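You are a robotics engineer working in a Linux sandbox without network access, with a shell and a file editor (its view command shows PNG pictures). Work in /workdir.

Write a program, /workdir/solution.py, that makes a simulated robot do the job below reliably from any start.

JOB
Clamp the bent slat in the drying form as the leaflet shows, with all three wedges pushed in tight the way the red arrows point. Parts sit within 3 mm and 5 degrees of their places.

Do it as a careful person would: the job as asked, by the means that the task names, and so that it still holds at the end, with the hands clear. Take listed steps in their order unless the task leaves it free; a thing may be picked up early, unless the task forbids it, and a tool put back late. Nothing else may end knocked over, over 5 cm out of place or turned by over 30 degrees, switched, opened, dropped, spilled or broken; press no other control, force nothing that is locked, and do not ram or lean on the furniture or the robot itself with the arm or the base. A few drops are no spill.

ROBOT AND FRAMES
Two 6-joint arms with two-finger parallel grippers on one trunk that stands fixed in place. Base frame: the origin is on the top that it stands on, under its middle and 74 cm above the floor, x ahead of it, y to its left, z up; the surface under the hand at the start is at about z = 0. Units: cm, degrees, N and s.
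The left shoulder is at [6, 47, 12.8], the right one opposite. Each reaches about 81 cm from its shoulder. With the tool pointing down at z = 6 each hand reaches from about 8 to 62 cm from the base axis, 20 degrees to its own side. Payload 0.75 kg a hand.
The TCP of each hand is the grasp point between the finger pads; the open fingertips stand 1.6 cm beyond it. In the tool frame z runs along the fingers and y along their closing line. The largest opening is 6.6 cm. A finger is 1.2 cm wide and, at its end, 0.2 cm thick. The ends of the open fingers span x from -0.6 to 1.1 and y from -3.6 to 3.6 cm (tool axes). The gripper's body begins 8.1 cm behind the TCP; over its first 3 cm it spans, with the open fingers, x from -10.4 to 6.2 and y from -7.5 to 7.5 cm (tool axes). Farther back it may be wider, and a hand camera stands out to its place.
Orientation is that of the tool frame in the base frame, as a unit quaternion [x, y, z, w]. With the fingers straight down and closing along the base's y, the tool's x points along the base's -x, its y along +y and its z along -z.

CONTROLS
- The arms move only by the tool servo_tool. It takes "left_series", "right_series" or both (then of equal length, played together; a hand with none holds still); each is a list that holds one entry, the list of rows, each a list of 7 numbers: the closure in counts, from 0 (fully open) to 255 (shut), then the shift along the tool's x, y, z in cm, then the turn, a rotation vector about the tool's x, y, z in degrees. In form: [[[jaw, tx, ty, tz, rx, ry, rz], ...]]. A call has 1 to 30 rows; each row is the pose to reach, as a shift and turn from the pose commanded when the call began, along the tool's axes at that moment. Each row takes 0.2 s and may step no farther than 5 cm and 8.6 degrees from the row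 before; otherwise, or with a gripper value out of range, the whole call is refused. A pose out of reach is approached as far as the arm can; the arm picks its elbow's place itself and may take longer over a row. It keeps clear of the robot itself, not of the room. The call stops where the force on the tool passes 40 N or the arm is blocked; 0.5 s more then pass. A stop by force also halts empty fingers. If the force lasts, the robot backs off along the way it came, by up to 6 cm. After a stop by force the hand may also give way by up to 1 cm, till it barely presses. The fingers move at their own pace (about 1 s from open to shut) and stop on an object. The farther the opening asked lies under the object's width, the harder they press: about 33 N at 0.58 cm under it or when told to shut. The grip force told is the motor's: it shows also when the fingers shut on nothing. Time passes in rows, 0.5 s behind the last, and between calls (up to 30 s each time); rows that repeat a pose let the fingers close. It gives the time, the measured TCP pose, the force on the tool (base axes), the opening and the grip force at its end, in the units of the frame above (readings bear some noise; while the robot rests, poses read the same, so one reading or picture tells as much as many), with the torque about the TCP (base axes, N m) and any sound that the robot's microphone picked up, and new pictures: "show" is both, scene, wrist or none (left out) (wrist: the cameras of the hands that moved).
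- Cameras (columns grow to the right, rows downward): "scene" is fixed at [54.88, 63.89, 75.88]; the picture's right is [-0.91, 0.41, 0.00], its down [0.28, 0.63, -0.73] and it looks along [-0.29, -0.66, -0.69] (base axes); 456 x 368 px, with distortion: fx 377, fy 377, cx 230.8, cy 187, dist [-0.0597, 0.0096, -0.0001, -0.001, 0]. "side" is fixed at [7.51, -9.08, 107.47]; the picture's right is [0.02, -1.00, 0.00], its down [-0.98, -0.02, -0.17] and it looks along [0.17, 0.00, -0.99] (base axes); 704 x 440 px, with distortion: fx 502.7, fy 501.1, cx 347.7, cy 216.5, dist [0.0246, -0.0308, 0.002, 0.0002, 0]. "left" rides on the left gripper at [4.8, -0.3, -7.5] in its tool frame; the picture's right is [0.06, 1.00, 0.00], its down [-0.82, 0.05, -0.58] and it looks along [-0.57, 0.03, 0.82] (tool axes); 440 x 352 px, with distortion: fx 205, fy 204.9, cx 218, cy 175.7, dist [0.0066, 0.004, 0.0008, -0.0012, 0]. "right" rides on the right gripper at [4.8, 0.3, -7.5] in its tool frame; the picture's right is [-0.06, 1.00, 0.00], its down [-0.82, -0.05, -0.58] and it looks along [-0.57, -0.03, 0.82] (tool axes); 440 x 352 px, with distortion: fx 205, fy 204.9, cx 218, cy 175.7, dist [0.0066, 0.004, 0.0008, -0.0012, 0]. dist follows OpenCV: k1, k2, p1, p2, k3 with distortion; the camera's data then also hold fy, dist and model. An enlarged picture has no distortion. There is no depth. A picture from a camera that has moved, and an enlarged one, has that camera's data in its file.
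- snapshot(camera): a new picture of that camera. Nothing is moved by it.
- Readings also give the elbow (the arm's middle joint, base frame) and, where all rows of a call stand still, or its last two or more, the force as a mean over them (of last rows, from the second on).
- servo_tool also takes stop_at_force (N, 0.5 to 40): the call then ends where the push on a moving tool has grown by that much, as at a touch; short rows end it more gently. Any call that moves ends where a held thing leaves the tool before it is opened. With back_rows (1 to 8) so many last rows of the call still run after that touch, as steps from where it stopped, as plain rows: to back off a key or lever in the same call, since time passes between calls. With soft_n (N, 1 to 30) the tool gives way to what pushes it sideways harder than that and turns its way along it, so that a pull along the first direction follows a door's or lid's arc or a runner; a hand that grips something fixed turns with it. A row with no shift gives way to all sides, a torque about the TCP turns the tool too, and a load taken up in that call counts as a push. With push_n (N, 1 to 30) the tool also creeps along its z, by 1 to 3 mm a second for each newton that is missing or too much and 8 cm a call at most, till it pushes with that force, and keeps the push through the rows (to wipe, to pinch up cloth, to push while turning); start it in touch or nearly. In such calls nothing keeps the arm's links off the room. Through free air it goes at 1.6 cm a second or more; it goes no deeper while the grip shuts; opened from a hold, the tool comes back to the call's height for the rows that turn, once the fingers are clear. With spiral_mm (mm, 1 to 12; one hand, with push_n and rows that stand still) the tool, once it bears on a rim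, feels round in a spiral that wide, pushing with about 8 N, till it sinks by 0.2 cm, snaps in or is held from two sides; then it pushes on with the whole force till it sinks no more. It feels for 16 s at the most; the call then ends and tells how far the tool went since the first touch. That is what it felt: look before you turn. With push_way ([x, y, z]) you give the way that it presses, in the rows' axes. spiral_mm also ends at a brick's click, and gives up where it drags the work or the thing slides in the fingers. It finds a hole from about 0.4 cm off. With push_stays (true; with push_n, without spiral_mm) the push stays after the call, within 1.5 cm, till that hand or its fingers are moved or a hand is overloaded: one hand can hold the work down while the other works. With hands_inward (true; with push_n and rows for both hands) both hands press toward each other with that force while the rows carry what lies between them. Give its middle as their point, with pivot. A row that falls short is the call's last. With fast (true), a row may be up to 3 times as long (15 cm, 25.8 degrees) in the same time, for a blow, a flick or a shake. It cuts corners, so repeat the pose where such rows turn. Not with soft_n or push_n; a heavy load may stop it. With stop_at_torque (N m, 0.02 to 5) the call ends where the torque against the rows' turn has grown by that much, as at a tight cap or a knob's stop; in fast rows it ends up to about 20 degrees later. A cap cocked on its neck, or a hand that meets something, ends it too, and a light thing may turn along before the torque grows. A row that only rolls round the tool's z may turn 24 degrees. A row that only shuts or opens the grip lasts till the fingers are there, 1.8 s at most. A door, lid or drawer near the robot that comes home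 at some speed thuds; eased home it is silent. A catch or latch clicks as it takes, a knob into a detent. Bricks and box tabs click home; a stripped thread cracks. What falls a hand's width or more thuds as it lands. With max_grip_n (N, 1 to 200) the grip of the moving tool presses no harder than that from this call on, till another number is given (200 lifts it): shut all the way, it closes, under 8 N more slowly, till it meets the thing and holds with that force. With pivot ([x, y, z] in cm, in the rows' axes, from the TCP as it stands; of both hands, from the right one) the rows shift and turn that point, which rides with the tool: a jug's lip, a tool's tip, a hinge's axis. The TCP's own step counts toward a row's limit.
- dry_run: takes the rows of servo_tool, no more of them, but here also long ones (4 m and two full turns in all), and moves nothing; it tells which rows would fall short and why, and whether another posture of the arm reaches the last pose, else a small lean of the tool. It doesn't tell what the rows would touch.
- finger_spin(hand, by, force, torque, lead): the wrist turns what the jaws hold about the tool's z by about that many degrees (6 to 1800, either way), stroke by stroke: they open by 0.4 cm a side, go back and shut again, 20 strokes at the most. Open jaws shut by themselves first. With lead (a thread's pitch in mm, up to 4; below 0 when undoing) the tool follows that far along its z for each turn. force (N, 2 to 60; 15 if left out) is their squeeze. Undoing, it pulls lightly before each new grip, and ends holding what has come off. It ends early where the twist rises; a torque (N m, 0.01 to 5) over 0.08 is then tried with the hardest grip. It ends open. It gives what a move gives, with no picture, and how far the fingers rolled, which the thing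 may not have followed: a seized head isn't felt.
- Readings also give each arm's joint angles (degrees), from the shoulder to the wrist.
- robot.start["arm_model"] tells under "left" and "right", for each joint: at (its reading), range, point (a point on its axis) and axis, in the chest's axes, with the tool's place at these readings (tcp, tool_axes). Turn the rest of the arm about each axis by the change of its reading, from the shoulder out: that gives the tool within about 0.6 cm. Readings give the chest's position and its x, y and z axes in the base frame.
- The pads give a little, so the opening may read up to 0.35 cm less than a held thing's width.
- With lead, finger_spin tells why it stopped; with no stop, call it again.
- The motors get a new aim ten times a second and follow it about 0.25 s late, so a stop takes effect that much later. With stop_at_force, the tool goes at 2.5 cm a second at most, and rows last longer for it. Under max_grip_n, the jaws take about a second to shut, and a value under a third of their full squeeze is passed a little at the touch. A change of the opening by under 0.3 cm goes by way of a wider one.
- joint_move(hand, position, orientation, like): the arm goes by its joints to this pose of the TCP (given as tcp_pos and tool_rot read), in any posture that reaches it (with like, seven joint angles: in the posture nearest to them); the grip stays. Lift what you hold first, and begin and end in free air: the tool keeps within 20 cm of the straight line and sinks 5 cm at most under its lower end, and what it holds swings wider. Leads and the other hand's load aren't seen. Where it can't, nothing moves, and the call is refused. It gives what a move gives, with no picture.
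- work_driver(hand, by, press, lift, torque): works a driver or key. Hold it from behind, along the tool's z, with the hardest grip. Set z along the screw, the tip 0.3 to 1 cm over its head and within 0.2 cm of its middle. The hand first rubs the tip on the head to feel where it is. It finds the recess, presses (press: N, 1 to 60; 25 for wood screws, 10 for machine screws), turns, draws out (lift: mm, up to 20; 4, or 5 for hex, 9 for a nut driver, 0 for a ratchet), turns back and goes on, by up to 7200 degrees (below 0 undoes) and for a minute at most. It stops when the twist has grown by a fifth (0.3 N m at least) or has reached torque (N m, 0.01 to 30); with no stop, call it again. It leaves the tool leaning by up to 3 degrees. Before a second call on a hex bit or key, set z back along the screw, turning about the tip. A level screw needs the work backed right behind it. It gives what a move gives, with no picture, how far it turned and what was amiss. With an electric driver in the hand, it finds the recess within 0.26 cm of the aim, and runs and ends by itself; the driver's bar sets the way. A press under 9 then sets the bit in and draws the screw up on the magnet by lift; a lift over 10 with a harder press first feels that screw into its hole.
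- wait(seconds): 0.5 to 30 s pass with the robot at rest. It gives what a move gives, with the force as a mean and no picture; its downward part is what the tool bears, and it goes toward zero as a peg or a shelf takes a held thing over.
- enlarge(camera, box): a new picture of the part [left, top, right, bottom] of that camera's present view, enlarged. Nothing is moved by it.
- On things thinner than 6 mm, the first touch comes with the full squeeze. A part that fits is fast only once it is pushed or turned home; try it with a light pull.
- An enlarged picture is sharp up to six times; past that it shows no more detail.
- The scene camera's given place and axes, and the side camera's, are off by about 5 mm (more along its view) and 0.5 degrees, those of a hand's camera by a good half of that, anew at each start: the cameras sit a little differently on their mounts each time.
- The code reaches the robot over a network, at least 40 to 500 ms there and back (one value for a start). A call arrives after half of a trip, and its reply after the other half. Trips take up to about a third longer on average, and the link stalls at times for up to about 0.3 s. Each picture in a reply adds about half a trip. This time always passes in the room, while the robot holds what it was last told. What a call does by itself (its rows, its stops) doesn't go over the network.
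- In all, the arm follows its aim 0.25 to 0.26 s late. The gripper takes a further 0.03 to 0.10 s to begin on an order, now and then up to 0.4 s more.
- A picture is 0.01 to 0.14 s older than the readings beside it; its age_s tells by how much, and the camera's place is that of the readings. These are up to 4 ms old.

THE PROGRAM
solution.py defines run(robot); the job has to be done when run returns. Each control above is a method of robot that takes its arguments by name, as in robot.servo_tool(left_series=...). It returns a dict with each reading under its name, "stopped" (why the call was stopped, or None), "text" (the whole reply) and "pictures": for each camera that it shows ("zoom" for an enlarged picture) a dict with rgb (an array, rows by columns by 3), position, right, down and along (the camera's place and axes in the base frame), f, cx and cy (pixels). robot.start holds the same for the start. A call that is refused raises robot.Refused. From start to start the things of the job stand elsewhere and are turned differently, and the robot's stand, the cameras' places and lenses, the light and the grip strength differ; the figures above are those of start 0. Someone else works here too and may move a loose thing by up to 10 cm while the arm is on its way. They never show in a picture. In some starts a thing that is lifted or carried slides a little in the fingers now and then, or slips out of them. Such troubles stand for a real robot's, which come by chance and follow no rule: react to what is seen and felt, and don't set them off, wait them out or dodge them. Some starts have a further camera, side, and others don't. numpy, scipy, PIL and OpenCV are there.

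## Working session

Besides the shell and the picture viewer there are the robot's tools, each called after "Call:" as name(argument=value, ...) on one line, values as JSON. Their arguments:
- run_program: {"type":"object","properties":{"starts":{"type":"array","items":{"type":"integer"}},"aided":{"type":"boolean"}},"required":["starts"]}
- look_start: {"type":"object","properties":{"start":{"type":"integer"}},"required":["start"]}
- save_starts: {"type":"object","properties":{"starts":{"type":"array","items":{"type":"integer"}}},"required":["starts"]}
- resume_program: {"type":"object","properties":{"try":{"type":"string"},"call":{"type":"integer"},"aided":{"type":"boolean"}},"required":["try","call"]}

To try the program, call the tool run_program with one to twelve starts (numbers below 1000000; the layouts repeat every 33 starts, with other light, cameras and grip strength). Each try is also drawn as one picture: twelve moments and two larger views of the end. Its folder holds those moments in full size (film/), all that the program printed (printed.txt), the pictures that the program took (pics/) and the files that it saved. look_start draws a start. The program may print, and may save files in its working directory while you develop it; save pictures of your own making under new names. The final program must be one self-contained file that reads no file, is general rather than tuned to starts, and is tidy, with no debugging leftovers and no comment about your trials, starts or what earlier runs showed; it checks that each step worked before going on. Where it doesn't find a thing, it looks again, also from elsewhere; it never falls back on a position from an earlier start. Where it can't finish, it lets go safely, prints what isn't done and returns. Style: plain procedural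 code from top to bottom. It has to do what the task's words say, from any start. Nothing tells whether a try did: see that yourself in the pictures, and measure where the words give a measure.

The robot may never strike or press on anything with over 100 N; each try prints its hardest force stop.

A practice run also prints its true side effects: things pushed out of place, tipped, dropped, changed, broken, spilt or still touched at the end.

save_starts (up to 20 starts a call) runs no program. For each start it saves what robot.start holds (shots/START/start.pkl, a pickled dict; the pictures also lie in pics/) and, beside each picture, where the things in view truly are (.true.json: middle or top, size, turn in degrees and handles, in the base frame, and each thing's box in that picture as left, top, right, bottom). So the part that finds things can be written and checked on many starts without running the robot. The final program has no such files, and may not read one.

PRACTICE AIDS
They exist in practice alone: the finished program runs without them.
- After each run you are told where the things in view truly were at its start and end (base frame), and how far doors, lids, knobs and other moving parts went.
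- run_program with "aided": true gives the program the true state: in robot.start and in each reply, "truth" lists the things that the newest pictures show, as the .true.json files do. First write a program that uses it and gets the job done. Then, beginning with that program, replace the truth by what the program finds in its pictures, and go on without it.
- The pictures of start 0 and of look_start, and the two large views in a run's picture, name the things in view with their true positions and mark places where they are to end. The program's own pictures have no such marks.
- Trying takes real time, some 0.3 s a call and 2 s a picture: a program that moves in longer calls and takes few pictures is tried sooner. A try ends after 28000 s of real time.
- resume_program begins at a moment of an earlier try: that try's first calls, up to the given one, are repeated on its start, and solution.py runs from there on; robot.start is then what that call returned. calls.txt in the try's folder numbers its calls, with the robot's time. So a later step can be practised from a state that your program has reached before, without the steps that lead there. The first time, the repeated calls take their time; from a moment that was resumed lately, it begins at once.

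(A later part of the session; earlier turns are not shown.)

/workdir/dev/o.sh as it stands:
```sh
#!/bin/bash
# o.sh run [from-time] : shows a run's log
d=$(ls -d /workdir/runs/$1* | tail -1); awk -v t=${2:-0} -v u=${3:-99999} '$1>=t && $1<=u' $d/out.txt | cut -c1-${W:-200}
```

View /workdir/runs/047_start107/film.png

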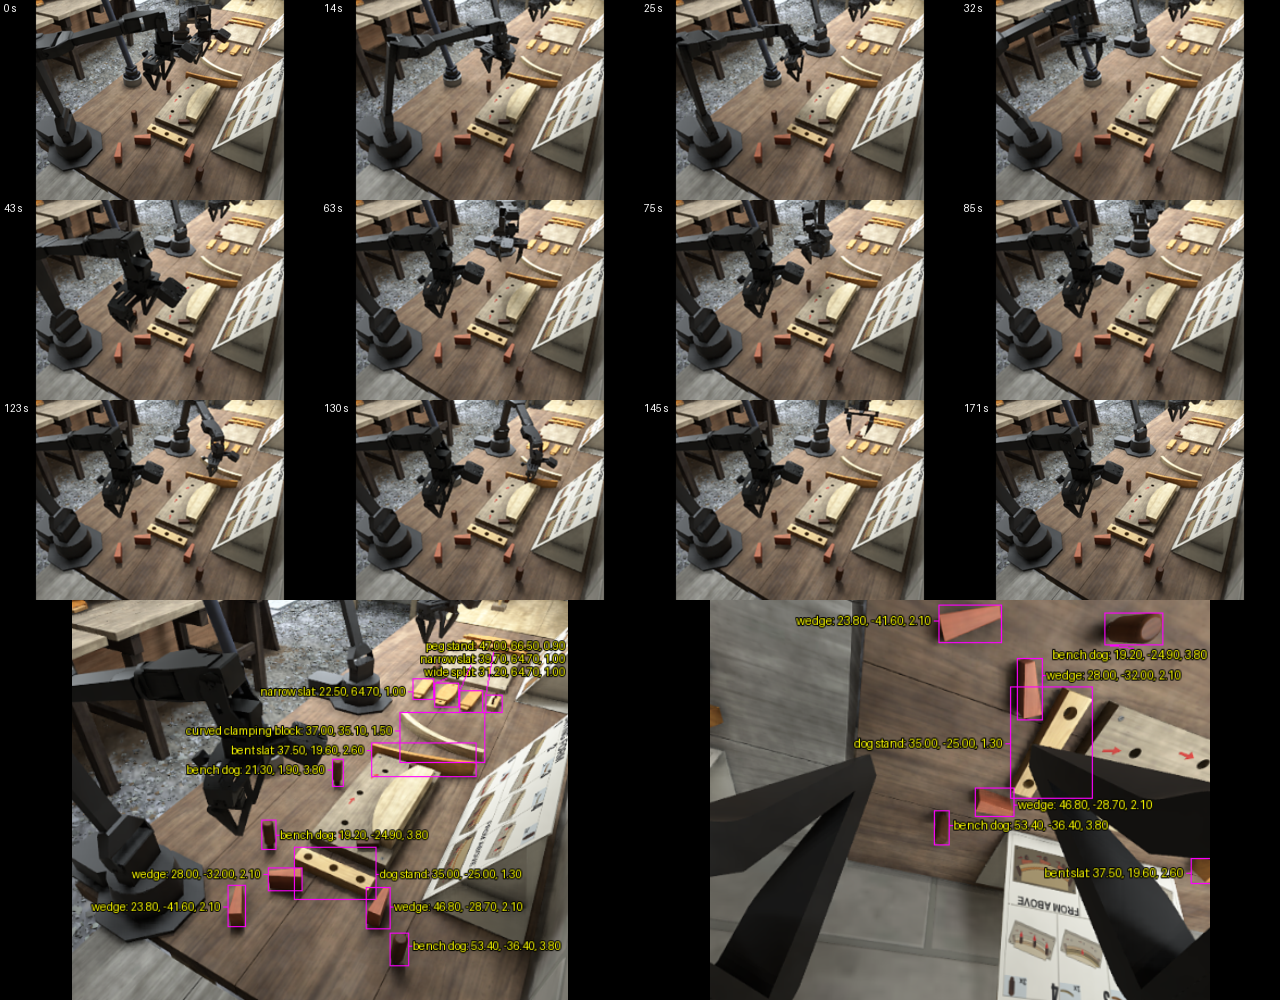

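View /workdir/runs/047_start110/film.png

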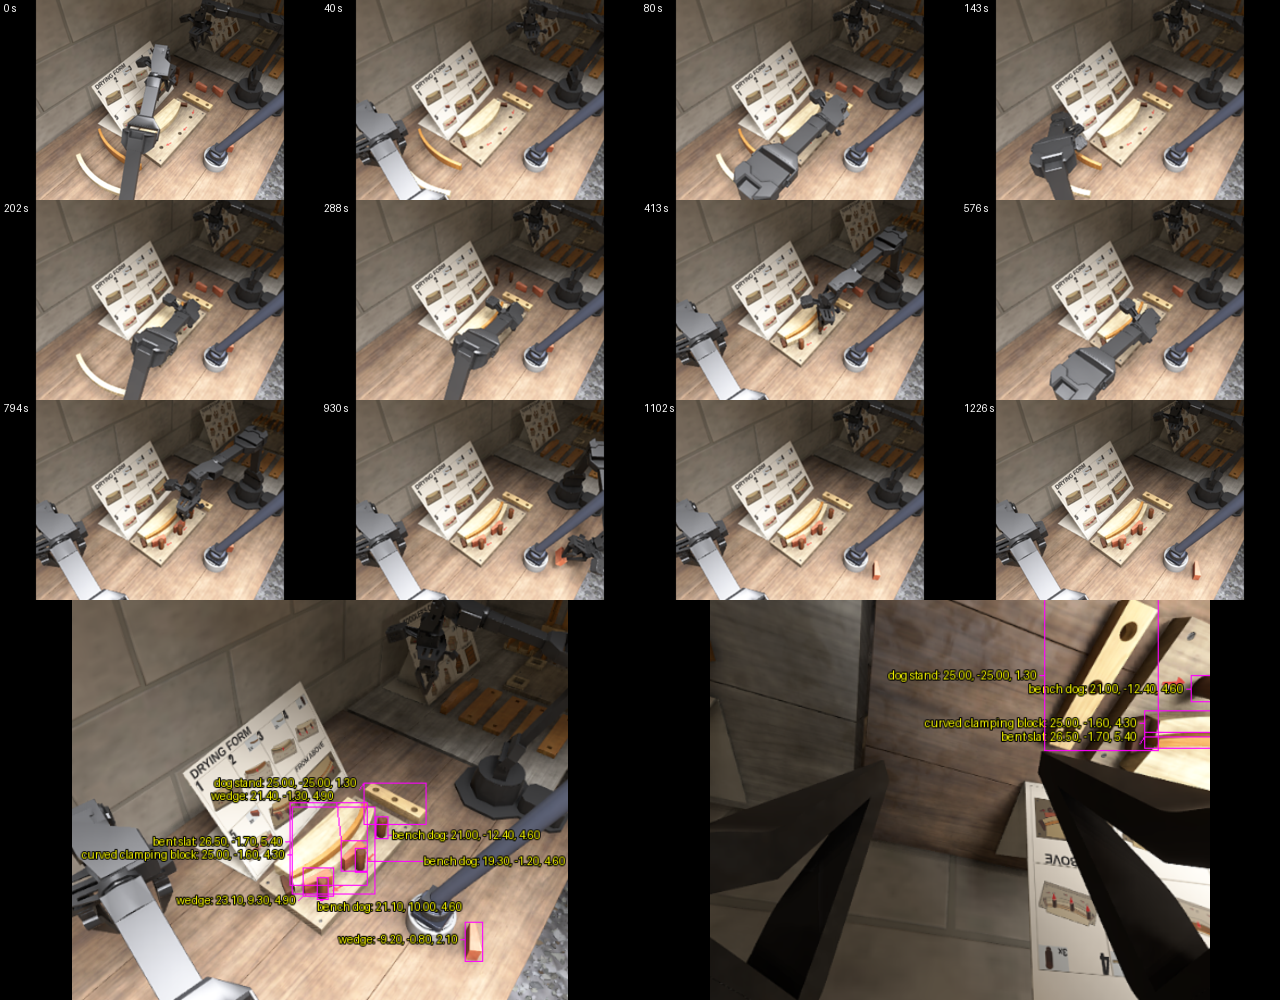

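```bash
cd /workdir && dev/build.sh t_job.py && ls runs/047_start110/pics/*.png | tail -32 | xargs -n1 basename | tr '\n' ' '; awk '$2>840' runs/047_start110/calls.txt | awk '{printf "%s:%s:%s ", $1,$2,substr($4,1,2)}'; cat src/20_arm.py
```

```text
568_zoom.png 578_right.png 579_zoom.png 594_right.png 597_right.png 603_left.png 606_left.png 609_left.png 610_zoom.png 613_left.png 614_zoom.png 617_left.png 618_zoom.png 621_left.png 622_zoom.png 625_left.png 626_zoom.png 629_left.png 630_zoom.png 633_left.png 634_zoom.png 640_right.png 662_right.png 667_left.png 671_left.png 672_zoom.png 675_left.png 676_zoom.png 684_left.png 685_zoom.png 701_left.png 706_right.png 480:843.9:se 481:845.1:se 482:846.3:se 483:847.5:se 484:848.7:se 485:849.9:se 486:851.0:se 487:852.2:se 488:853.4:se 489:854.5:se 490:855.8:se 491:856.9:se 492:858.9:se 493:861.2:se 494:866.1:se 495:866.4:sn 496:867.0:en 497:869.1:se 498:870.9:se 499:871.3:sn 500:871.9:en 501:874.9:se 502:879.0:se 503:879.3:sn 504:879.7:en 505:881.9:se 506:883.9:se 507:884.2:sn 508:885.9:se 509:891.0:se 510:891.2:sn 511:900.0:se 512:903.7:se 513:904.0:sn 514:904.4:en 515:906.5:se 516:908.3:se 517:908.5:sn 518:909.0:en 519:910.2:se 520:911.2:se 521:912.3:se 522:913.5:se 523:914.7:se 524:916.3:se 525:918.0:se 526:925.6:se 527:927.0:se 528:927.3:sn 529:927.7:en 530:930.0:se 531:931.8:se 532:933.0:se 533:934.1:se 534:935.2:se 535:936.5:se 536:937.7:se 537:939.3:se 538:941.5:se 539:943.9:se 540:946.0:se 541:947.0:jo 542:952.1:se 543:952.4:sn 544:954.2:se 545:962.4:se 546:962.6:sn 547:974.1:se 548:975.4:se 549:976.4:jo 550:980.8:se 551:981.0:sn 552:983.4:se 553:984.6:se 554:984.9:sn 555:987.3:se 556:989.4:se 557:989.6:sn 558:990.1:en 559:992.2:se 560:997.3:se 561:997.6:sn 562:998.1:en 563:1000.2:se 564:1006.9:se 565:1007.2:sn 566:1007.8:en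 567:1009.7:se 568:1013.1:se 569:1013.4:sn 570:1013.9:en 571:1015.8:se 572:1018.4:se 573:1018.6:sn 574:1019.3:en 575:1021.4:se 576:1023.7:se 577:1023.9:sn 578:1024.5:en 579:1026.5:se 580:1028.3:se 581:1028.6:sn 582:1029.2:en 583:1042.3:se 584:1043.7:se 585:1055.4:se 586:1058.9:se 587:1059.3:sn 588:1061.8:se 589:1063.0:se 590:1064.2:se 591:1065.3:se 592:1066.5:se 593:1067.7:se 594:1069.1:se 595:1070.6:se 596:1072.2:se 597:1073.8:se 598:1075.4:se 599:1077.0:se 600:1078.1:se 601:1079.3:se 602:1080.5:se 603:1081.6:se 604:1082.8:se 605:1084.8:se 606:1087.2:se 607:1094.8:se 608:1096.4:se 609:1096.7:sn 610:1102.2:se 611:1103.5:se 612:1109.0:se 613:1109.3:sn 614:1124.3:se 615:1130.9:se 616:1133.3:se 617:1133.6:sn 618:1134.0:en 619:1136.2:se 620:1137.8:se 621:1138.1:sn 622:1138.5:en 623:1140.0:se 624:1141.2:se 625:1142.4:se 626:1144.0:se 627:1145.8:se 628:1151.1:se 629:1152.5:se 630:1152.8:sn 631:1153.2:en 632:1155.2:se 633:1157.0:se 634:1158.1:se 635:1159.3:se 636:1160.5:se 637:1161.7:se 638:1162.9:se 639:1164.9:se 640:1167.3:se 641:1169.7:se 642:1171.8:se 643:1172.8:jo 644:1179.5:se 645:1182.0:se 646:1182.3:sn 647:1188.0:se 648:1189.4:se 649:1190.4:jo 650:1195.7:se 651:1196.0:sn 652:1203.9:se 653:1207.9:se 654:1208.9:jo 655:1212.8:se 656:1213.8:jo 657:1217.8:se 658:1218.7:jo 659:1226.3:se 

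# ---------------------------------------------------------------- the arms and their calibration
# Joints: heading, shoulder, elbow, forearm roll, wrist pitch, tool spin.
# The calibration holds the form's x, y, z and yaw, then for each arm six joint offsets and its camera's mount error.

SHOULDER = {"left": np.array([6, 47, 12.8]), "right": np.array([6, -47, 12.8])}
UPPER_ARM, FOREARM, HAND_LENGTH, ELBOW_BEND = 30.6, 30.0, 20.0, 11.25
JOINT_LOW, JOINT_HIGH = np.array([-150, -98, 31, -110, 18, -166]), np.array([150, 67, 168, 110, 121, 166])
OFFSETS = {"left": slice(4, 10), "right": slice(16, 22)}
MOUNT = {"left": slice(10, 16), "right": slice(22, 28)}
CALIBRATION_SPREAD = np.array([20, 20, 0.15, 30] + 2 * [1.0, 0.5, 0.5, 2.5, 2.5, 2.5, 0.2, 0.2, 0.4, 0.25, 0.25, 0.25])
OTHER = {"left": "right", "right": "left"}
FULL_OPENING = 6.6
FINGERTIP = np.array([0.37, 0, 1.53])
CAMERA = np.array([4.8, 0, -7.5])

WORLD = {}


def elbow_of(hand, joints):
    return SHOULDER[hand] + rot_z(joints[0]) @ rot_y(joints[1] + ELBOW_BEND)[:, 2] * UPPER_ARM


def forward(hand, joints):
    forearm = rot_z(joints[0]) @ rot_y(joints[1] + joints[2])
    axes = forearm @ rot_z(joints[3]) @ rot_y(joints[4]) @ rot_z(joints[5])
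    return pose(axes, elbow_of(hand, joints) + forearm[:, 2] * FOREARM + axes[:, 2] * HAND_LENGTH)


def inverse(hand, tool):
    """Joint angles for a tool pose; out of reach, the elbow comes out straight."""
    wrist = tool[:3, 3] - HAND_LENGTH * tool[:3, 2] - SHOULDER[hand]
    out, far = np.hypot(*wrist[:2]), norm(wrist)
    cosine = (UPPER_ARM ** 2 + far ** 2 - FOREARM ** 2) / (2 * UPPER_ARM * far)
    upper = np.arctan2(out, wrist[2]) - np.arccos(min(1, cosine))
    fore = np.degrees(np.arctan2(out - UPPER_ARM * np.sin(upper), wrist[2] - UPPER_ARM * np.cos(upper)))
    upper, heading = np.degrees(upper) - ELBOW_BEND, bearing(wrist)
    rest = (rot_z(heading) @ rot_y(fore)).T @ tool[:3, :3]
    pitch = np.degrees(np.arccos(np.clip(rest[2, 2], -1, 1)))
    return np.array([heading, upper, fore - upper, bearing(rest[:, 2]), pitch, bearing([-rest[2, 0], rest[2, 1]])])


def joint_margin(hand, tool):
    """Degrees left to the nearest joint limit; below zero where the pose is out of reach."""
    joints = inverse(hand, tool) - WORLD["calibration"][OFFSETS[hand]]
    return min((joints - JOINT_LOW).min(), (JOINT_HIGH - joints).min())


def correction(hand, joints, calibration):
    """Turns a pose as read at these joint angles into the true one."""
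    return forward(hand, joints + calibration[OFFSETS[hand]]) @ inv(forward(hand, joints))


def read_pose(hand, reply):
    return pose(Rotation.from_quat(reply[hand + "_tool_rot"]).as_matrix(), reply[hand + "_tcp_pos"])


def tool_pose(hand):
    read = read_pose(hand, WORLD["reply"])
    return correction(hand, inverse(hand, read), WORLD["calibration"]) @ read


def opening(hand):
    return WORLD["reply"][hand + "_grip_width"]


def form_pose(calibration=None):
    calibration = WORLD["calibration"] if calibration is None else calibration
    return pose(rot_z(calibration[3]), calibration[:3])


def obstacles(skip=()):
    """The form and all things known, but for those held or named."""
    skip = [*skip, *WORLD["held"].values()]
    things = [{"kind": "form", "pose": form_pose()}] if WORLD["form_found"] else []
    return things + [thing for thing in WORLD["things"] if not any(thing is other for other in skip)]


# ---------------------------------------------------------------- clearance

def finger_section(z, width):
    """Least and greatest x, then inner and outer y, of a finger at a height z of the tool frame."""
    back = min(FINGERTIP[2] - z, 5.0)
    return -0.12 - 0.5 * back, 0.86 + 0.3 * back, width / 2 + 0.07 * back, width / 2 + 0.15 + 0.47 * back


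def finger_points(width):
    points = []
    for z in (FINGERTIP[2], 1.0, 0.4, -0.3, -1.2, -2.3, -3.5, -5.2):
        x0, x1, inner, outer = finger_section(z, width)
        points += [[x, side * y, z] for x in np.linspace(x0, x1, 3 if z > 0 else 4)
                   for y in (inner, outer) for side in (1, -1)]
    return np.array(points)


BODY_BALLS = np.array(
    [[x, y, z, 1.2] for x in (-2.4, -0.5, 1.4) for y in np.linspace(-6.5, 6.5, 8) for z in (-8.3, -10.3)]
    + [[x, y, z, 1.3] for x, z in ((-9.3, -9.3), (-7, -10.5), (-7.5, -12.5), (-5, -11.5)) for y in (-1.3, 1.3)]
    + [[5, 0, -8.3, 1.4], [3.5, 0, -8.6, 1.0]] + [[0, 0, z, 4.0] for z in (-14, -17, -20)])
HAND_CORE = np.array([[-0.5, 0, -1], [0.3, 4, -5.6], [0.3, -4, -5.6], [-2.2, 0, -9.7], [-5.7, 0, -13]])


def arm_balls(hand, tool, width):
    """The fingers, hand and forearm as rows of centre and radius."""
    elbow, wrist = elbow_of(hand, inverse(hand, tool)), apply(tool, [0, 0, -HAND_LENGTH])
    fingers = apply(tool, finger_points(width))
    return np.r_[np.c_[fingers, np.zeros(len(fingers))], np.c_[apply(tool, BODY_BALLS[:, :3]), BODY_BALLS[:, 3]],
                 np.c_[np.linspace(elbow, wrist, 6)[:-1], np.full(5, 4.0)]]


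def room_distance(points):
    """Distance from the table, the wall behind the leaflet, the arms' feet and the trunk."""
    gaps = [points[:, 2] - WORLD["calibration"][2], WORLD["wall"] - points[:, 0]]
    posts = [(0, 0, 5.8, 9.0), (-2, 0, 4.5, 80.0)]
    posts += [(6, y, radius, top) for y in (47, -47) for radius, top in ((10.3, 2.0), (6.8, 16.0))]
    for x, y, radius, top in posts:
        gaps.append(np.maximum(np.hypot(points[:, 0] - x, points[:, 1] - y) - radius, points[:, 2] - top))
    return np.min(gaps, axis=0)


def balls_clearance(balls, things):
    gaps = np.min([room_distance(balls[:, :3])] + [distance_to(thing, balls[:, :3]) for thing in things], axis=0)
    return (gaps - balls[:, 3]).min()


def arms_apart(hand, tool, other_tool):
    """Gap between the two arms, with each hand taken as a few large balls."""
    spots = np.array([[0, 0, -2, 4.0], [0, 4, -7, 4.5], [0, -4, -7, 4.5],
                      [-7, 0, -11, 4.5], [2, 0, -9, 4.5], [0, 0, -15, 4.5]])
    both = []
    for side, placed in ((hand, tool), (OTHER[hand], other_tool)):
        forearm = np.linspace(elbow_of(side, inverse(side, placed)), apply(placed, [0, 0, -HAND_LENGTH]), 6)
        both.append(np.r_[np.c_[apply(placed, spots[:, :3]), spots[:, 3]], np.c_[forearm, np.full(6, 4.5)]])
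    return (norm(both[0][:, None, :3] - both[1][:, :3], axis=2) - both[0][:, 3:] - both[1][:, 3]).min()


def clearance(hand, tool, width):
    """Least gap around the arm, and what it holds, at a pose on its way."""
    balls = arm_balls(hand, tool, width)
    held = WORLD["held"].get(hand)
    if held:
        points = apply(tool @ held["in_hand"], SHAPES[held["kind"]]["edges"][::3, :3])
        balls = np.r_[balls, np.c_[points, np.zeros(len(points))]]
    return min(balls_clearance(balls, obstacles()), arms_apart(hand, tool, tool_pose(OTHER[hand])))


# ---------------------------------------------------------------- motion

def sag_and_play(hand, joints):
    """How far each joint's command must lead it to bear the arm's weight, and how much more to overcome friction."""
    upper, fore = np.sin(np.radians([joints[1] + ELBOW_BEND, joints[1] + joints[2]]))
    load = 0.008 * (3 * UPPER_ARM * upper + 2 * FOREARM * fore)
    sag = np.array([0, -1.21 * load, -0.5, 0, 0, 0]) + WORLD["arms"][hand]["bias"]
    return sag, np.array([0.12, 0.14 + 0.68 * abs(load), 0.35, 0.1, 0.16, 0.15])


def resting_command(hand):
    """The command that would hold the arm where it is read to be."""
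    joints = inverse(hand, read_pose(hand, WORLD["reply"]))
    return forward(hand, joints + sag_and_play(hand, joints)[0])


def limited_rows(start, goals):
    """Goals with poses put in between wherever one row would step too far."""
    rows = []
    for goal in goals:
        step = untwist(inv(start) @ goal)
        count = int(max(norm(step[:3]) / 4.8, norm(step[3:]) / 8.2)) + 1
        rows += [start @ twist(step * (k + 1) / count) for k in range(count)]
        start = goal
    return rows


def send(hand, goals):
    """Plays commanded poses and keeps track of where the command stands afterwards."""
    arm = WORLD["arms"][hand]
    goals, jaw = limited_rows(arm["command"], goals), int(round(255 * (1 - arm["jaw"] / FULL_OPENING)))
    while goals:
        rows = [untwist(inv(arm["command"]) @ goal) for goal in goals[:30]]
        count = next((k for k, row in enumerate(rows) if norm(row[3:]) > 160), len(rows))
        series = [[[jaw, *map(float, row)] for row in rows[:count]]]
        reply = WORLD["reply"] = WORLD["robot"].servo_tool(**{hand + "_series": series})
        read, played, goals = read_pose(hand, reply), [arm["command"]] + goals[:count], goals[count:]
        arm["command"] = played[-1].copy()
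        if reply["stopped"]:
            line = [a @ twist(untwist(inv(a) @ b) * share) for a, b in zip(played, played[1:])
                    for share in np.linspace(0, 1, 5)]
            arm["command"] = min(line, key=lambda goal: norm(untwist(inv(goal) @ read) * [1, 1, 1, 0.3, 0.3, 0.3]))
            arm["in_step"], goals = False, []
        miss = untwist(inv(arm["command"]) @ read)
        if "out of reach" in reply["text"] or norm(miss[:3]) > 4 or norm(miss[3:]) > 6:
            arm["command"], arm["in_step"] = resting_command(hand), False
    return reply


def get_in_step(hand):
    """In free air, makes the command known again: rows count from it, and a stop leaves it uncertain."""
    arm = WORLD["arms"][hand]
    if not arm["in_step"]:
        arm["bias"] = np.zeros(6)
        command = resting_command(hand)
        try:
            WORLD["reply"] = WORLD["robot"].joint_move(
                hand=hand, position=command[:3, 3].tolist(), like=list(WORLD["reply"][hand + "_joint angles"]),
                orientation=Rotation.from_matrix(command[:3, :3]).as_quat().tolist())
            arm["command"], arm["in_step"] = command, True
        except WORLD["robot"].Refused as refusal:
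            print("the command stays as estimated:", refusal)


def drive(hand, path, free=True):
    """Moves through true poses, leading each joint by its sag and play; in free air it learns what is left over."""
    arm = WORLD["arms"][hand]
    start = joints = inverse(hand, read_pose(hand, WORLD["reply"]))
    sag, play = sag_and_play(hand, joints)
    lead = np.clip((inverse(hand, arm["command"]) - joints - sag) / play, -1, 1)
    goals = []
    for tool in path:
        wanted = inverse(hand, tool) - WORLD["calibration"][OFFSETS[hand]]
        lead, joints = np.clip(lead + (wanted - joints) / 0.12, -1, 1), wanted
        sag, play = sag_and_play(hand, joints)
        goals.append(forward(hand, joints + sag + lead * play))
    reply = send(hand, goals)
    if free and arm["in_step"]:
        reached = inverse(hand, read_pose(hand, reply))
        lag = inverse(hand, arm["command"]) - reached - sag
        moved = (abs(lead) == 1) & (abs(reached - start) > 0.15) & (abs(joints - start) < 12)
        change = np.where(moved, 0.7 * (lag - lead * play), np.clip(0, lag - play, lag + play))
        arm["bias"] = np.clip(arm["bias"] + change, -2, 2)
    return reply


def eased(length):
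    """Shares of a way for each row, slow at both ends; length is the number of rows at full speed."""
    count = int(1.4 * length) + 2
    t = np.arange(1, count + 1) / count
    return t * t * (3 - 2 * t)


def straight(start, goal, step):
    way = untwist(inv(start) @ goal)
    return [start @ twist(way * share) for share in eased(max(norm(way[:3]) / step, norm(way[3:]) / 6))]


def move(hand, goal, step=2.0, free=True):
    return drive(hand, straight(tool_pose(hand), goal, step), free)


def feel_down(hand, goal, beyond, step=0.35, up=np.array([0, 0, 1.0])):
    """Sinks to a pose and beyond it, but no farther than the tool follows; gives how far above the pose it stays."""
    def left():
        return (tool_pose(hand) - goal)[:3, 3] @ up

    for height in np.arange(-beyond, left() - 0.1, step)[::-1]:
        reply = drive(hand, [shift(height * up) @ goal] * 2, False)
        if reply["stopped"] or left() - height > (0.5 if reply[hand + "_contact_force"][2] > 4.5 else 1.1):
            break
    return left()


def settle(hand, goal, tolerance=0.1, point=FINGERTIP, tries=6):
    """Corrects in free air till a point of the tool is within tolerance sideways; gives the miss that is left."""
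    for attempt in range(tries + 1):
        miss = apply(goal, point) - apply(tool_pose(hand), point)
        size = norm(miss * [1, 1, 0.5])
        if size < tolerance or attempt == tries:
            return size
        drive(hand, [goal])


def set_jaw(hand, width):
    arm = WORLD["arms"][hand]
    arm["jaw"] = float(np.clip(width, 0, FULL_OPENING))
    return send(hand, [arm["command"]] * 3)


def way_state(hand, tool):
    """Wrist centre, yaw (unwound as the tool's spin joint has it) and tilt: the terms in which ways are laid."""
    level = tool[:3, :3] @ pointing_down(0).T
    yaw = bearing([level[0, 0] + level[1, 1], level[1, 0] - level[0, 1]])
    joints = inverse(hand, tool)
    yaw = joints[0] - joints[5] + wrap(yaw - joints[0] + joints[5])
    tilt = Rotation.from_matrix(pointing_down(yaw).T @ tool[:3, :3]).as_rotvec(degrees=True)
    return np.r_[apply(tool, [0, 0, -HAND_LENGTH]), yaw, tilt[:2]]


def way_pose(state):
    axes = pointing_down(state[3]) @ rot_vec([*state[4:], 0])
    return pose(axes, state[:3] + HAND_LENGTH * axes[:, 2])


def raised(hand, state, height):
    """The state with its wrist at least that high, drawn in towards the shoulder where the reach asks for it."""
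    wrist = np.r_[state[:2], max(state[2], height)] - SHOULDER[hand]
    wrist[:2] *= min(1, np.sqrt(max(59.0 ** 2 - wrist[2] ** 2, 1)) / norm(wrist[:2]))
    return np.r_[wrist + SHOULDER[hand], state[3:]]


def way_through(states):
    states = np.array(states)
    steps = np.diff(states, axis=0)
    lengths = np.maximum((norm(steps[:, :3], axis=1) + 0.35 * norm(steps[:, 4:], axis=1)) / 4.2,
                         norm(steps[:, 3:], axis=1) / 7.5)
    marks = np.r_[0, np.cumsum(lengths + 1e-6)]
    return [way_pose(np.array([np.interp(share * marks[-1], marks, column) for column in states.T]))
            for share in eased(marks[-1])]


def simple_ways(hand, first, last):
    """Ways of growing height that turn the tool all along or halfway, then such as turn it over either end."""
    for at_ends, height in itertools.product((False, True), (0, 31, 34, 37, 41, 46, 52)):
        rise, fall = raised(hand, first, height), raised(hand, last, height)
        middle = (rise + fall)[:3] / 2
        middle[:2] = SHOULDER[hand][:2] + 36 * unit(middle[:2] - SHOULDER[hand][:2])
        for spot in (fall[:3], rise[:3]) if at_ends else (None, middle):
            turn = [] if spot is None else [np.r_[spot, first[3:]], np.r_[spot, last[3:]]]
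            yield way_through([first, rise, *turn, fall, last])


def plan_way(hand, goal):
    """The first simple way to the goal that keeps clear of everything, or else the clearest."""
    start = tool_pose(hand)
    width = max(opening(hand), WORLD["arms"][hand]["jaw"])
    wanted = min(2.0, clearance(hand, start, width) - 0.2, clearance(hand, goal, width) - 0.2)
    slack = min(0, joint_margin(hand, start), joint_margin(hand, goal)) - 2
    best = (-np.inf, None)
    for way in simple_ways(hand, way_state(hand, start), way_state(hand, goal)):
        gap = np.inf
        for tool in way:
            near_end = min(norm(tool[:3, 3] - end[:3, 3]) for end in (start, goal))
            gap = min(gap, clearance(hand, tool, width) - min(2.0, wanted + 0.15 * near_end),
                      (joint_margin(hand, tool) - slack) / 3)
            if gap < best[0]:
                break
        if gap >= 0:
            return way
        best = max(best, (gap, way), key=lambda entry: entry[0])
    if best[0] < -2.0:
        raise Trouble(f"the {hand} arm finds no clear way")
    return best[1]


def travel(hand, goal):
    """Goes to a pose in free air."""
    for _ in range(2):
        get_in_step(hand)
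        stopped = drive(hand, plan_way(hand, goal))["stopped"]
        if stopped:
            raise Trouble(f"the {hand} arm was stopped on its way: {stopped}")
        get_in_step(hand)
        miss = untwist(inv(goal) @ tool_pose(hand))
        if norm(miss[:3]) < 1.8 and norm(miss[3:]) < 4:
            return
    WORLD["shunned"].append((hand, goal))
    raise Trouble(f"the {hand} arm doesn't get to where it was sent")


def parking_pose(hand):
    side = np.sign(SHOULDER[hand][1])
    return pose(pointing_down(-20 * side), (30, 42 * side, 28))


def park(hand):
    if norm(tool_pose(hand)[:3, 3] - parking_pose(hand)[:3, 3]) > 3:
        travel(hand, parking_pose(hand))
```

Call:
run_program(starts=[107,110], aided=true)

```text
start 107: the program ran to its end; ended at 955 s after 631 calls; force stops 0; side effects: none; picture: runs/048_start107/film.png
truly, at the start (base frame, cm): bent slat middle [37.5, 19.6, 2.6], turned 11.0 degrees; curved clamping block middle [37.0, 35.1, 1.5], turned -19.0 degrees; bench dog middle [19.2, -24.9, 3.8], turned -172.0 degrees; wedge middle [46.8, -28.7, 2.1], turned -88.0 degrees; bench dog middle [21.3, 1.9, 3.8], turned 103.0 degrees; wedge middle [28.0, -32.0, 2.1], turned 32.0 degrees; bench dog middle [53.4, -36.4, 3.8], turned 121.0 degrees; wedge middle [23.8, -41.6, 2.1], turned -59.0 degrees; dog stand middle [35.0, -25.0, 1.3], turned -90.0 degrees; leaflet middle [62.7, -1.5, 13.3], turned -90.0 degrees
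truly, at the end (base frame, cm): bent slat middle [36.5, -1.7, 5.4], turned -90.0 degrees; curved clamping block middle [35.0, -1.3, 4.3], turned -90.0 degrees; bench dog middle [29.3, -1.2, 4.6], turned -147.0 degrees; wedge middle [33.1, 9.2, 4.9], turned -114.0 degrees; bench dog middle [31.1, 9.9, 4.6], turned -147.0 degrees; wedge middle [33.0, -11.9, 4.9], turned -78.0 degrees; bench dog middle [30.9, -12.4, 4.6], turned 80.0 degrees; wedge middle [31.4, -1.3, 4.9], turned -96.0 degrees; dog stand middle [35.0, -25.0, 1.3], turned -90.0 degrees; wide splat middle [31.2, 64.7, 1.0], turned -1.0 degrees; narrow slat middle [22.5, 64.7, 1.0], turned 2.0 degrees; narrow slat middle [39.7, 64.7, 1.0], turned -3.0 degrees; round peg middle [47.0, 64.0, 2.3], turned -90.0 degrees; peg stand middle [47.0, 66.5, 0.9], turned -90.0 degrees; round peg middle [47.0, 69.0, 2.3], turned -90.0 degrees
the slat is clamped

start 110: the program ran to its end; ended at 1262 s after 740 calls; force stops 0; side effects: none; picture: runs/048_start110/film.png
truly, at the start (base frame, cm): bent slat middle [35.8, 23.0, 2.6], turned 177.0 degrees; curved clamping block middle [31.9, 35.7, 1.5], turned -176.0 degrees; bench dog middle [45.8, -35.7, 3.8], turned -110.0 degrees; wedge middle [-1.1, -10.9, 2.1], turned 122.0 degrees; bench dog middle [42.4, -29.6, 3.8], turned 98.0 degrees; wedge middle [28.7, -35.4, 2.1], turned -4.0 degrees; bench dog middle [37.3, -37.4, 3.8], turned -72.0 degrees; wedge middle [20.1, -38.1, 2.1], turned 167.0 degrees; leaflet middle [48.3, -4.3, 13.3], turned -83.0 degrees; dog stand middle [25.0, -25.0, 1.3], turned -90.0 degrees
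truly, at the end (base frame, cm): bent slat middle [26.5, -1.7, 5.4], turned -90.0 degrees; curved clamping block middle [25.0, -1.7, 4.3], turned -90.0 degrees; bench dog middle [21.1, 9.9, 4.6], turned -146.0 degrees; wedge middle [21.4, -1.3, 4.9], turned -95.0 degrees; bench dog middle [21.0, -12.4, 4.6], turned 12.0 degrees; wedge middle [23.1, 9.2, 4.9], turned -114.0 degrees; bench dog middle [19.3, -1.2, 4.6], turned -161.0 degrees; wedge middle [23.0, -11.8, 4.9], turned -77.0 degrees; dog stand middle [25.0, -25.0, 1.3], turned -90.0 degrees; round peg middle [37.0, 64.0, 2.3], turned -90.0 degrees; narrow slat middle [29.7, 64.7, 1.0], turned -3.0 degrees; wide splat middle [21.2, 64.7, 1.0], turned -1.0 degrees; peg stand middle [37.0, 66.5, 0.9], turned -90.0 degrees; round peg middle [37.0, 69.0, 2.3], turned -90.0 degrees; narrow slat middle [12.5, 64.7, 1.0], turned 2.0 degrees
trouble: the right arm was stopped on its way: stopped in row 1 (right hand): the held thing left the tool; the commanded pose is now the measured one
trouble: the fingers don't get round the wedge
the slat is clamped
```

```bash
cd /workdir; W=230 dev/o.sh 048_start107 0 150; echo; W=230 dev/o.sh 048_start110 820 1180 | grep -v -E "form v|offset|lies dog"
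```

```text
  79.8   search stand [2, 6, 7, 8] ['[ 34.89 -25.09   1.38] yaw -179.8 tilt 0.1 t0.64'] cpu 1.6
  79.8   search slat [2, 6, 7, 8] ['[37.68 17.85  2.53] yaw 101.0 tilt 0.1 t0.66'] cpu 2.1
  79.8   search block [2, 6, 7, 8] ['[36.4  33.47  1.11] yaw 70.3 tilt 0.3 t0.62'] cpu 4.6
  79.8   search wedge [2, 6, 7, 8] ['[ 46.69 -28.8    1.97] yaw 92.4 tilt 0.2 t0.84', '[ 27.89 -32.14   2.11] yaw -147.2 tilt 0.1 t0.67', '[ 23.78 -41.7    2.26] yaw 121.7 tilt 0.1 t0.58'] cpu 2.6
  79.8   search dog [2, 6, 7, 8] ['[ 53.41 -36.45   3.64] yaw 168.3 tilt 0.2 t0.74', '[21.14  1.79  3.66] yaw 115.2 tilt 0.1 t0.65', '[ 19.09 -25.05   3.76] yaw -150.5 tilt 0.2 t0.62'] cpu 3.8
  79.8 STEP slat None
  79.8   plan slat [37.68 17.85  2.53] cost inf None None True cpu 0.6
  79.8   plan slat [37.68 17.85  2.53] cost 11.4 left 18 False cpu 1.8
  79.8  PICK slat left [38.4  17.99  3.17] yaw -169.0 tilt 13.9 -> [12.73 21.    3.02] yaw 180.0 tilt 14.0
 102.7    lies slat True v[21] share 0.88 n 84  change [-0.06  0.19  0.04  0.06 -0.02 -0.43]
 106.5    lies slat True v[22] share 0.87 n 84  change [-0.02  0.1  -0.03  0.18 -0.08 -0.03]
 113.5     feel left beyond 0 left [0.05 0.04 0.1 ] F [-0.2, 1.1, 4.4]
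 116.6  pick slat True opening 1.13
 119.3    in hand v[23] share 1.00 n 48 change [-0.21 -0.    0.66 -1.09 -1.52  1.35] opening 1.13
 119.3    form v[23] share 0.55 n 6 [ 0. -0.  0.  0.  0.  0.]
 129.0     feel left beyond 0.25 left [ 0.06 -0.05 -0.27] F [-0.3, 0.0, 2.5]
 129.0  let go left [-0.04 -0.06 -0.26  0.22 -0.1  -0.25] F [-0.3, 0.0, 2.5]
 133.2   plan slat [12.   21.    2.38] cost 0.7 left 7 True cpu 0.5
 133.2  PICK slat left [11.27 21.    3.02] yaw -0.0 tilt 14.0 -> [30.45 -0.92  5.77] yaw -89.8 tilt 14.0
 144.2    lies slat True v[24] share 0.91 n 94  change [ 0.09 -0.07  0.13  0.25  0.23  1.22]
 147.7    lies slat True v[25] share 0.94 n 80  change [ 0.02 -0.07  0.12 -0.17 -0.29  0.01]

 827.9     feel right beyond 0 left [-0.05 -0.05 -0.05] F [0.8, 1.2, 2.2]
 840.5  PUSHED wedge from 0.00 to 1.42 went 1.435
 840.5   creep 0.20>0.16 0.20>0.22 0.19>0.20 0.08>0.13 0.02>0.03
 847.7    lies wedge True v[120] share 1.00 n 87  change [ 0.14 -0.16 -0.02  0.03  0.13  0.09]
 852.5    lies wedge True v[122] share 1.00 n 88  change [-0.   -0.03 -0.01  0.04  0.04  0.25]
 852.5  EXCESS 1 -0.179
 867.0     feel right beyond 0 left [0.06 0.08 0.15] F [0.4, 0.8, 2.1]
 876.1  PUSHED wedge from 1.44 to 1.61 went 1.624
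 876.1   creep 0.20>0.19 0.20>0.20 0.15>0.21 0.03>0.07
 883.3    lies wedge True v[124] share 1.00 n 87  change [ 0.01  0.01 -0.01  0.07  0.01 -0.25]
 887.7    lies wedge True v[126] share 1.00 n 87  change [-0.   -0.01 -0.   -0.   -0.01  0.29]
 887.7  EXCESS 1 0.026
 887.7 STEP wedge 2
 887.7   plan wedge [ 16.12 -37.11   2.52] cost 19.5 right 7 True cpu 0.9
 887.7   plan wedge [ 16.12 -37.11   2.52] cost 19.5 right 7 True cpu 7.9
 887.7  PICK wedge right [ 14.99 -36.31   4.95] yaw 159.8 tilt 28.4 -> [ 23.88 -14.65   7.44] yaw -77.8 tilt 8.0
 903.1    lies wedge True v[128] share 0.83 n 86 ['0.57', '0.84', '0.64', '0.61', '0.64'] change [-0.31  0.13 -0.06 -3.25  3.06  2.55]
 908.1    lies wedge True v[130] share 0.98 n 115  change [ 0.22 -0.1  -0.26  0.74  1.34 -0.86]
 913.3     feel right beyond 0 left [0.13 0.66 0.92] F [0.8, 0.0, 1.4]
 913.3 PRINT trouble: the fingers don't get round the wedge
 928.8   search wedge [131, 132] ['[ 15.92 -37.08   2.13] yaw -13.5 tilt 0.1 t0.70'] cpu 0.5
 928.8 STEP slat None
 935.5    lies slat True v[133] share 0.85 n 106  change [-0.03 -0.07  0.09 -0.   -0.14 -0.12]
 935.5  ERROR slat None [-0.03 -0.07  0.09 -0.   -0.14 -0.12]
 935.5 STEP block None
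 939.2    lies block True v[134] share 0.99 n 133  change [-0.11 -0.14 -0.04 -0.04 -0.05  0.21]
 939.2  ERROR block None [-0.11 -0.14 -0.04 -0.04 -0.05  0.21]
 939.2 STEP dog 0
 945.2  ERROR dog 0 [-0.    0.13 -0.02  0.43  0.29  0.  ]
 945.2 STEP dog 1
 950.2  ERROR dog 1 [-0.    0.12 -0.19 -0.19  0.35 -0.  ]
 950.2 STEP dog 2
 955.2  ERROR dog 2 [ 0.04  0.06 -0.3  -0.06  0.04  0.  ]
 955.2 STEP wedge 0
 966.8    lies wedge True v[142] share 1.00 n 88  change [-0.01  0.03 -0.    0.34  0.02 -0.29]
 972.1    lies wedge True v[144] share 1.00 n 86  change [ 0.01 -0.02  0.01 -0.31 -0.14  0.44]
 972.1  EXCESS 0 -0.003
 972.1 STEP wedge 1
 977.1    lies wedge True v[146] share 0.99 n 87  change [-0.02 -0.01 -0.01  0.04 -0.03 -0.04]
 982.2    lies wedge True v[148] share 0.99 n 86  change [ 0.01  0.04  0.   -0.09 -0.01 -0.21]
 982.2  EXCESS 1 0.028
 982.2 STEP wedge 2
 982.2   plan wedge [ 15.92 -37.08   2.13] cost 33.8 right 7 True cpu 0.8
 982.2   plan wedge [ 15.92 -37.08   2.13] cost 21.5 right 11 False cpu 10.2
 982.2  PICK wedge right [ 16.92 -37.47   3.34] yaw 150.6 tilt 44.0 -> [ 38.25 -41.25   3.12] yaw -45.0 tilt 40.0
1004.3    lies wedge True v[150] share 1.00 n 103  change [ 0.07 -0.03 -0.17 -0.17  0.04 -0.74]
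1008.8    lies wedge True v[152] share 1.00 n 103  change [ 0.06  0.01  0.04  0.04  0.02 -0.23]
1014.7     feel right beyond 0 left [0.03 0.02 0.06] F [1.1, 1.0, 2.2]
1018.5  pick wedge True opening 1.77
1027.7    in hand v[154] share 1.00 n 44 change [  0.05   0.01  -0.12   0.24 -10.72  -0.11] opening 1.73
1038.3     feel right beyond 0.25 left [ 0.12 -0.06 -0.13] F [-0.8, -0.2, 5.8]
1038.3  let go right [-0.14 -0.04 -0.12 -0.04  0.53  0.28] F [-0.8, -0.2, 5.8]
1042.5   plan wedge [ 39.   -42.     1.93] cost 1.8 right 6 True cpu 1.2
1042.5  PICK wedge right [ 39.94 -42.94   4.61] yaw -45.0 tilt 0.0 -> [ 23.93 -14.85   7.51] yaw -77.8 tilt 0.0
1049.4    lies wedge True v[156] share 0.99 n 89  change [-0.05 -0.1  -0.11  0.02  0.05  0.9 ]
1053.9    lies wedge True v[158] share 1.00 n 90  change [-0.01  0.01  0.03  0.06  0.08 -0.61]
1059.7     feel right beyond 0 left [-0.11  0.04 -0.  ] F [1.6, -1.3, 2.6]
1063.4  pick wedge True opening 2.04
1067.1    in hand v[160] share 1.00 n 76 change [ 0.38  0.04 -0.01  0.46 -2.15 -0.42] opening 1.99
1082.9     feel right beyond 0 left [0.04 0.08 0.03] F [-0.3, 0.9, 1.8]
1087.4     feel right beyond 0.1 left [ 0.05  0.02 -0.08] F [0.1, 0.9, 3.2]
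1087.4  let go right [ 0.13 -0.06 -0.05  0.18 -0.31  0.01] F [0.1, 0.9, 3.2]
1097.7    lies wedge True v[162] share 0.98 n 83  change [-0.05 -0.02 -0.03  0.26 -0.15  0.27]
1102.9    lies wedge True v[164] share 1.00 n 86  change [-0.01 -0.04 -0.05 -0.56  0.1  -0.22]
1102.9  EXCESS 2 -1.744
1102.9  push wedge right [ 24.78 -17.92   5.79] yaw 107.9 tilt 16.0 length 1.74
1117.6     feel right beyond 0 left [0.06 0.04 0.04] F [0.8, 0.2, 2.8]
1131.3  PUSHED wedge from 0.00 to 1.44 went 1.441
1131.3   creep 0.20>0.25 0.19>0.17 0.10>0.10 0.04>0.01 0.03>0.02 0.03>0.04
1138.0    lies wedge True v[166] share 1.00 n 87  change [ 0.16 -0.12 -0.03  0.19  0.13  0.2 ]
1143.4    lies wedge True v[168] share 1.00 n 86  change [ 0.02 -0.04  0.   -0.3  -0.03  0.01]
1143.4  EXCESS 2 -0.160
1157.8     feel right beyond 0 left [0.09 0.1  0.08] F [-0.1, 0.8, 2.9]
1170.6  PUSHED wedge from 1.44 to 1.60 went 1.587
1170.6   creep 0.20>0.20 0.18>0.06 0.15>0.09 0.10>0.07 0.06>0.00 0.06>0.07 0.03>0.02
1177.4    lies wedge True v[170] share 0.99 n 86  change [-0.03  0.04 -0.01  0.28  0.07  0.06]
```

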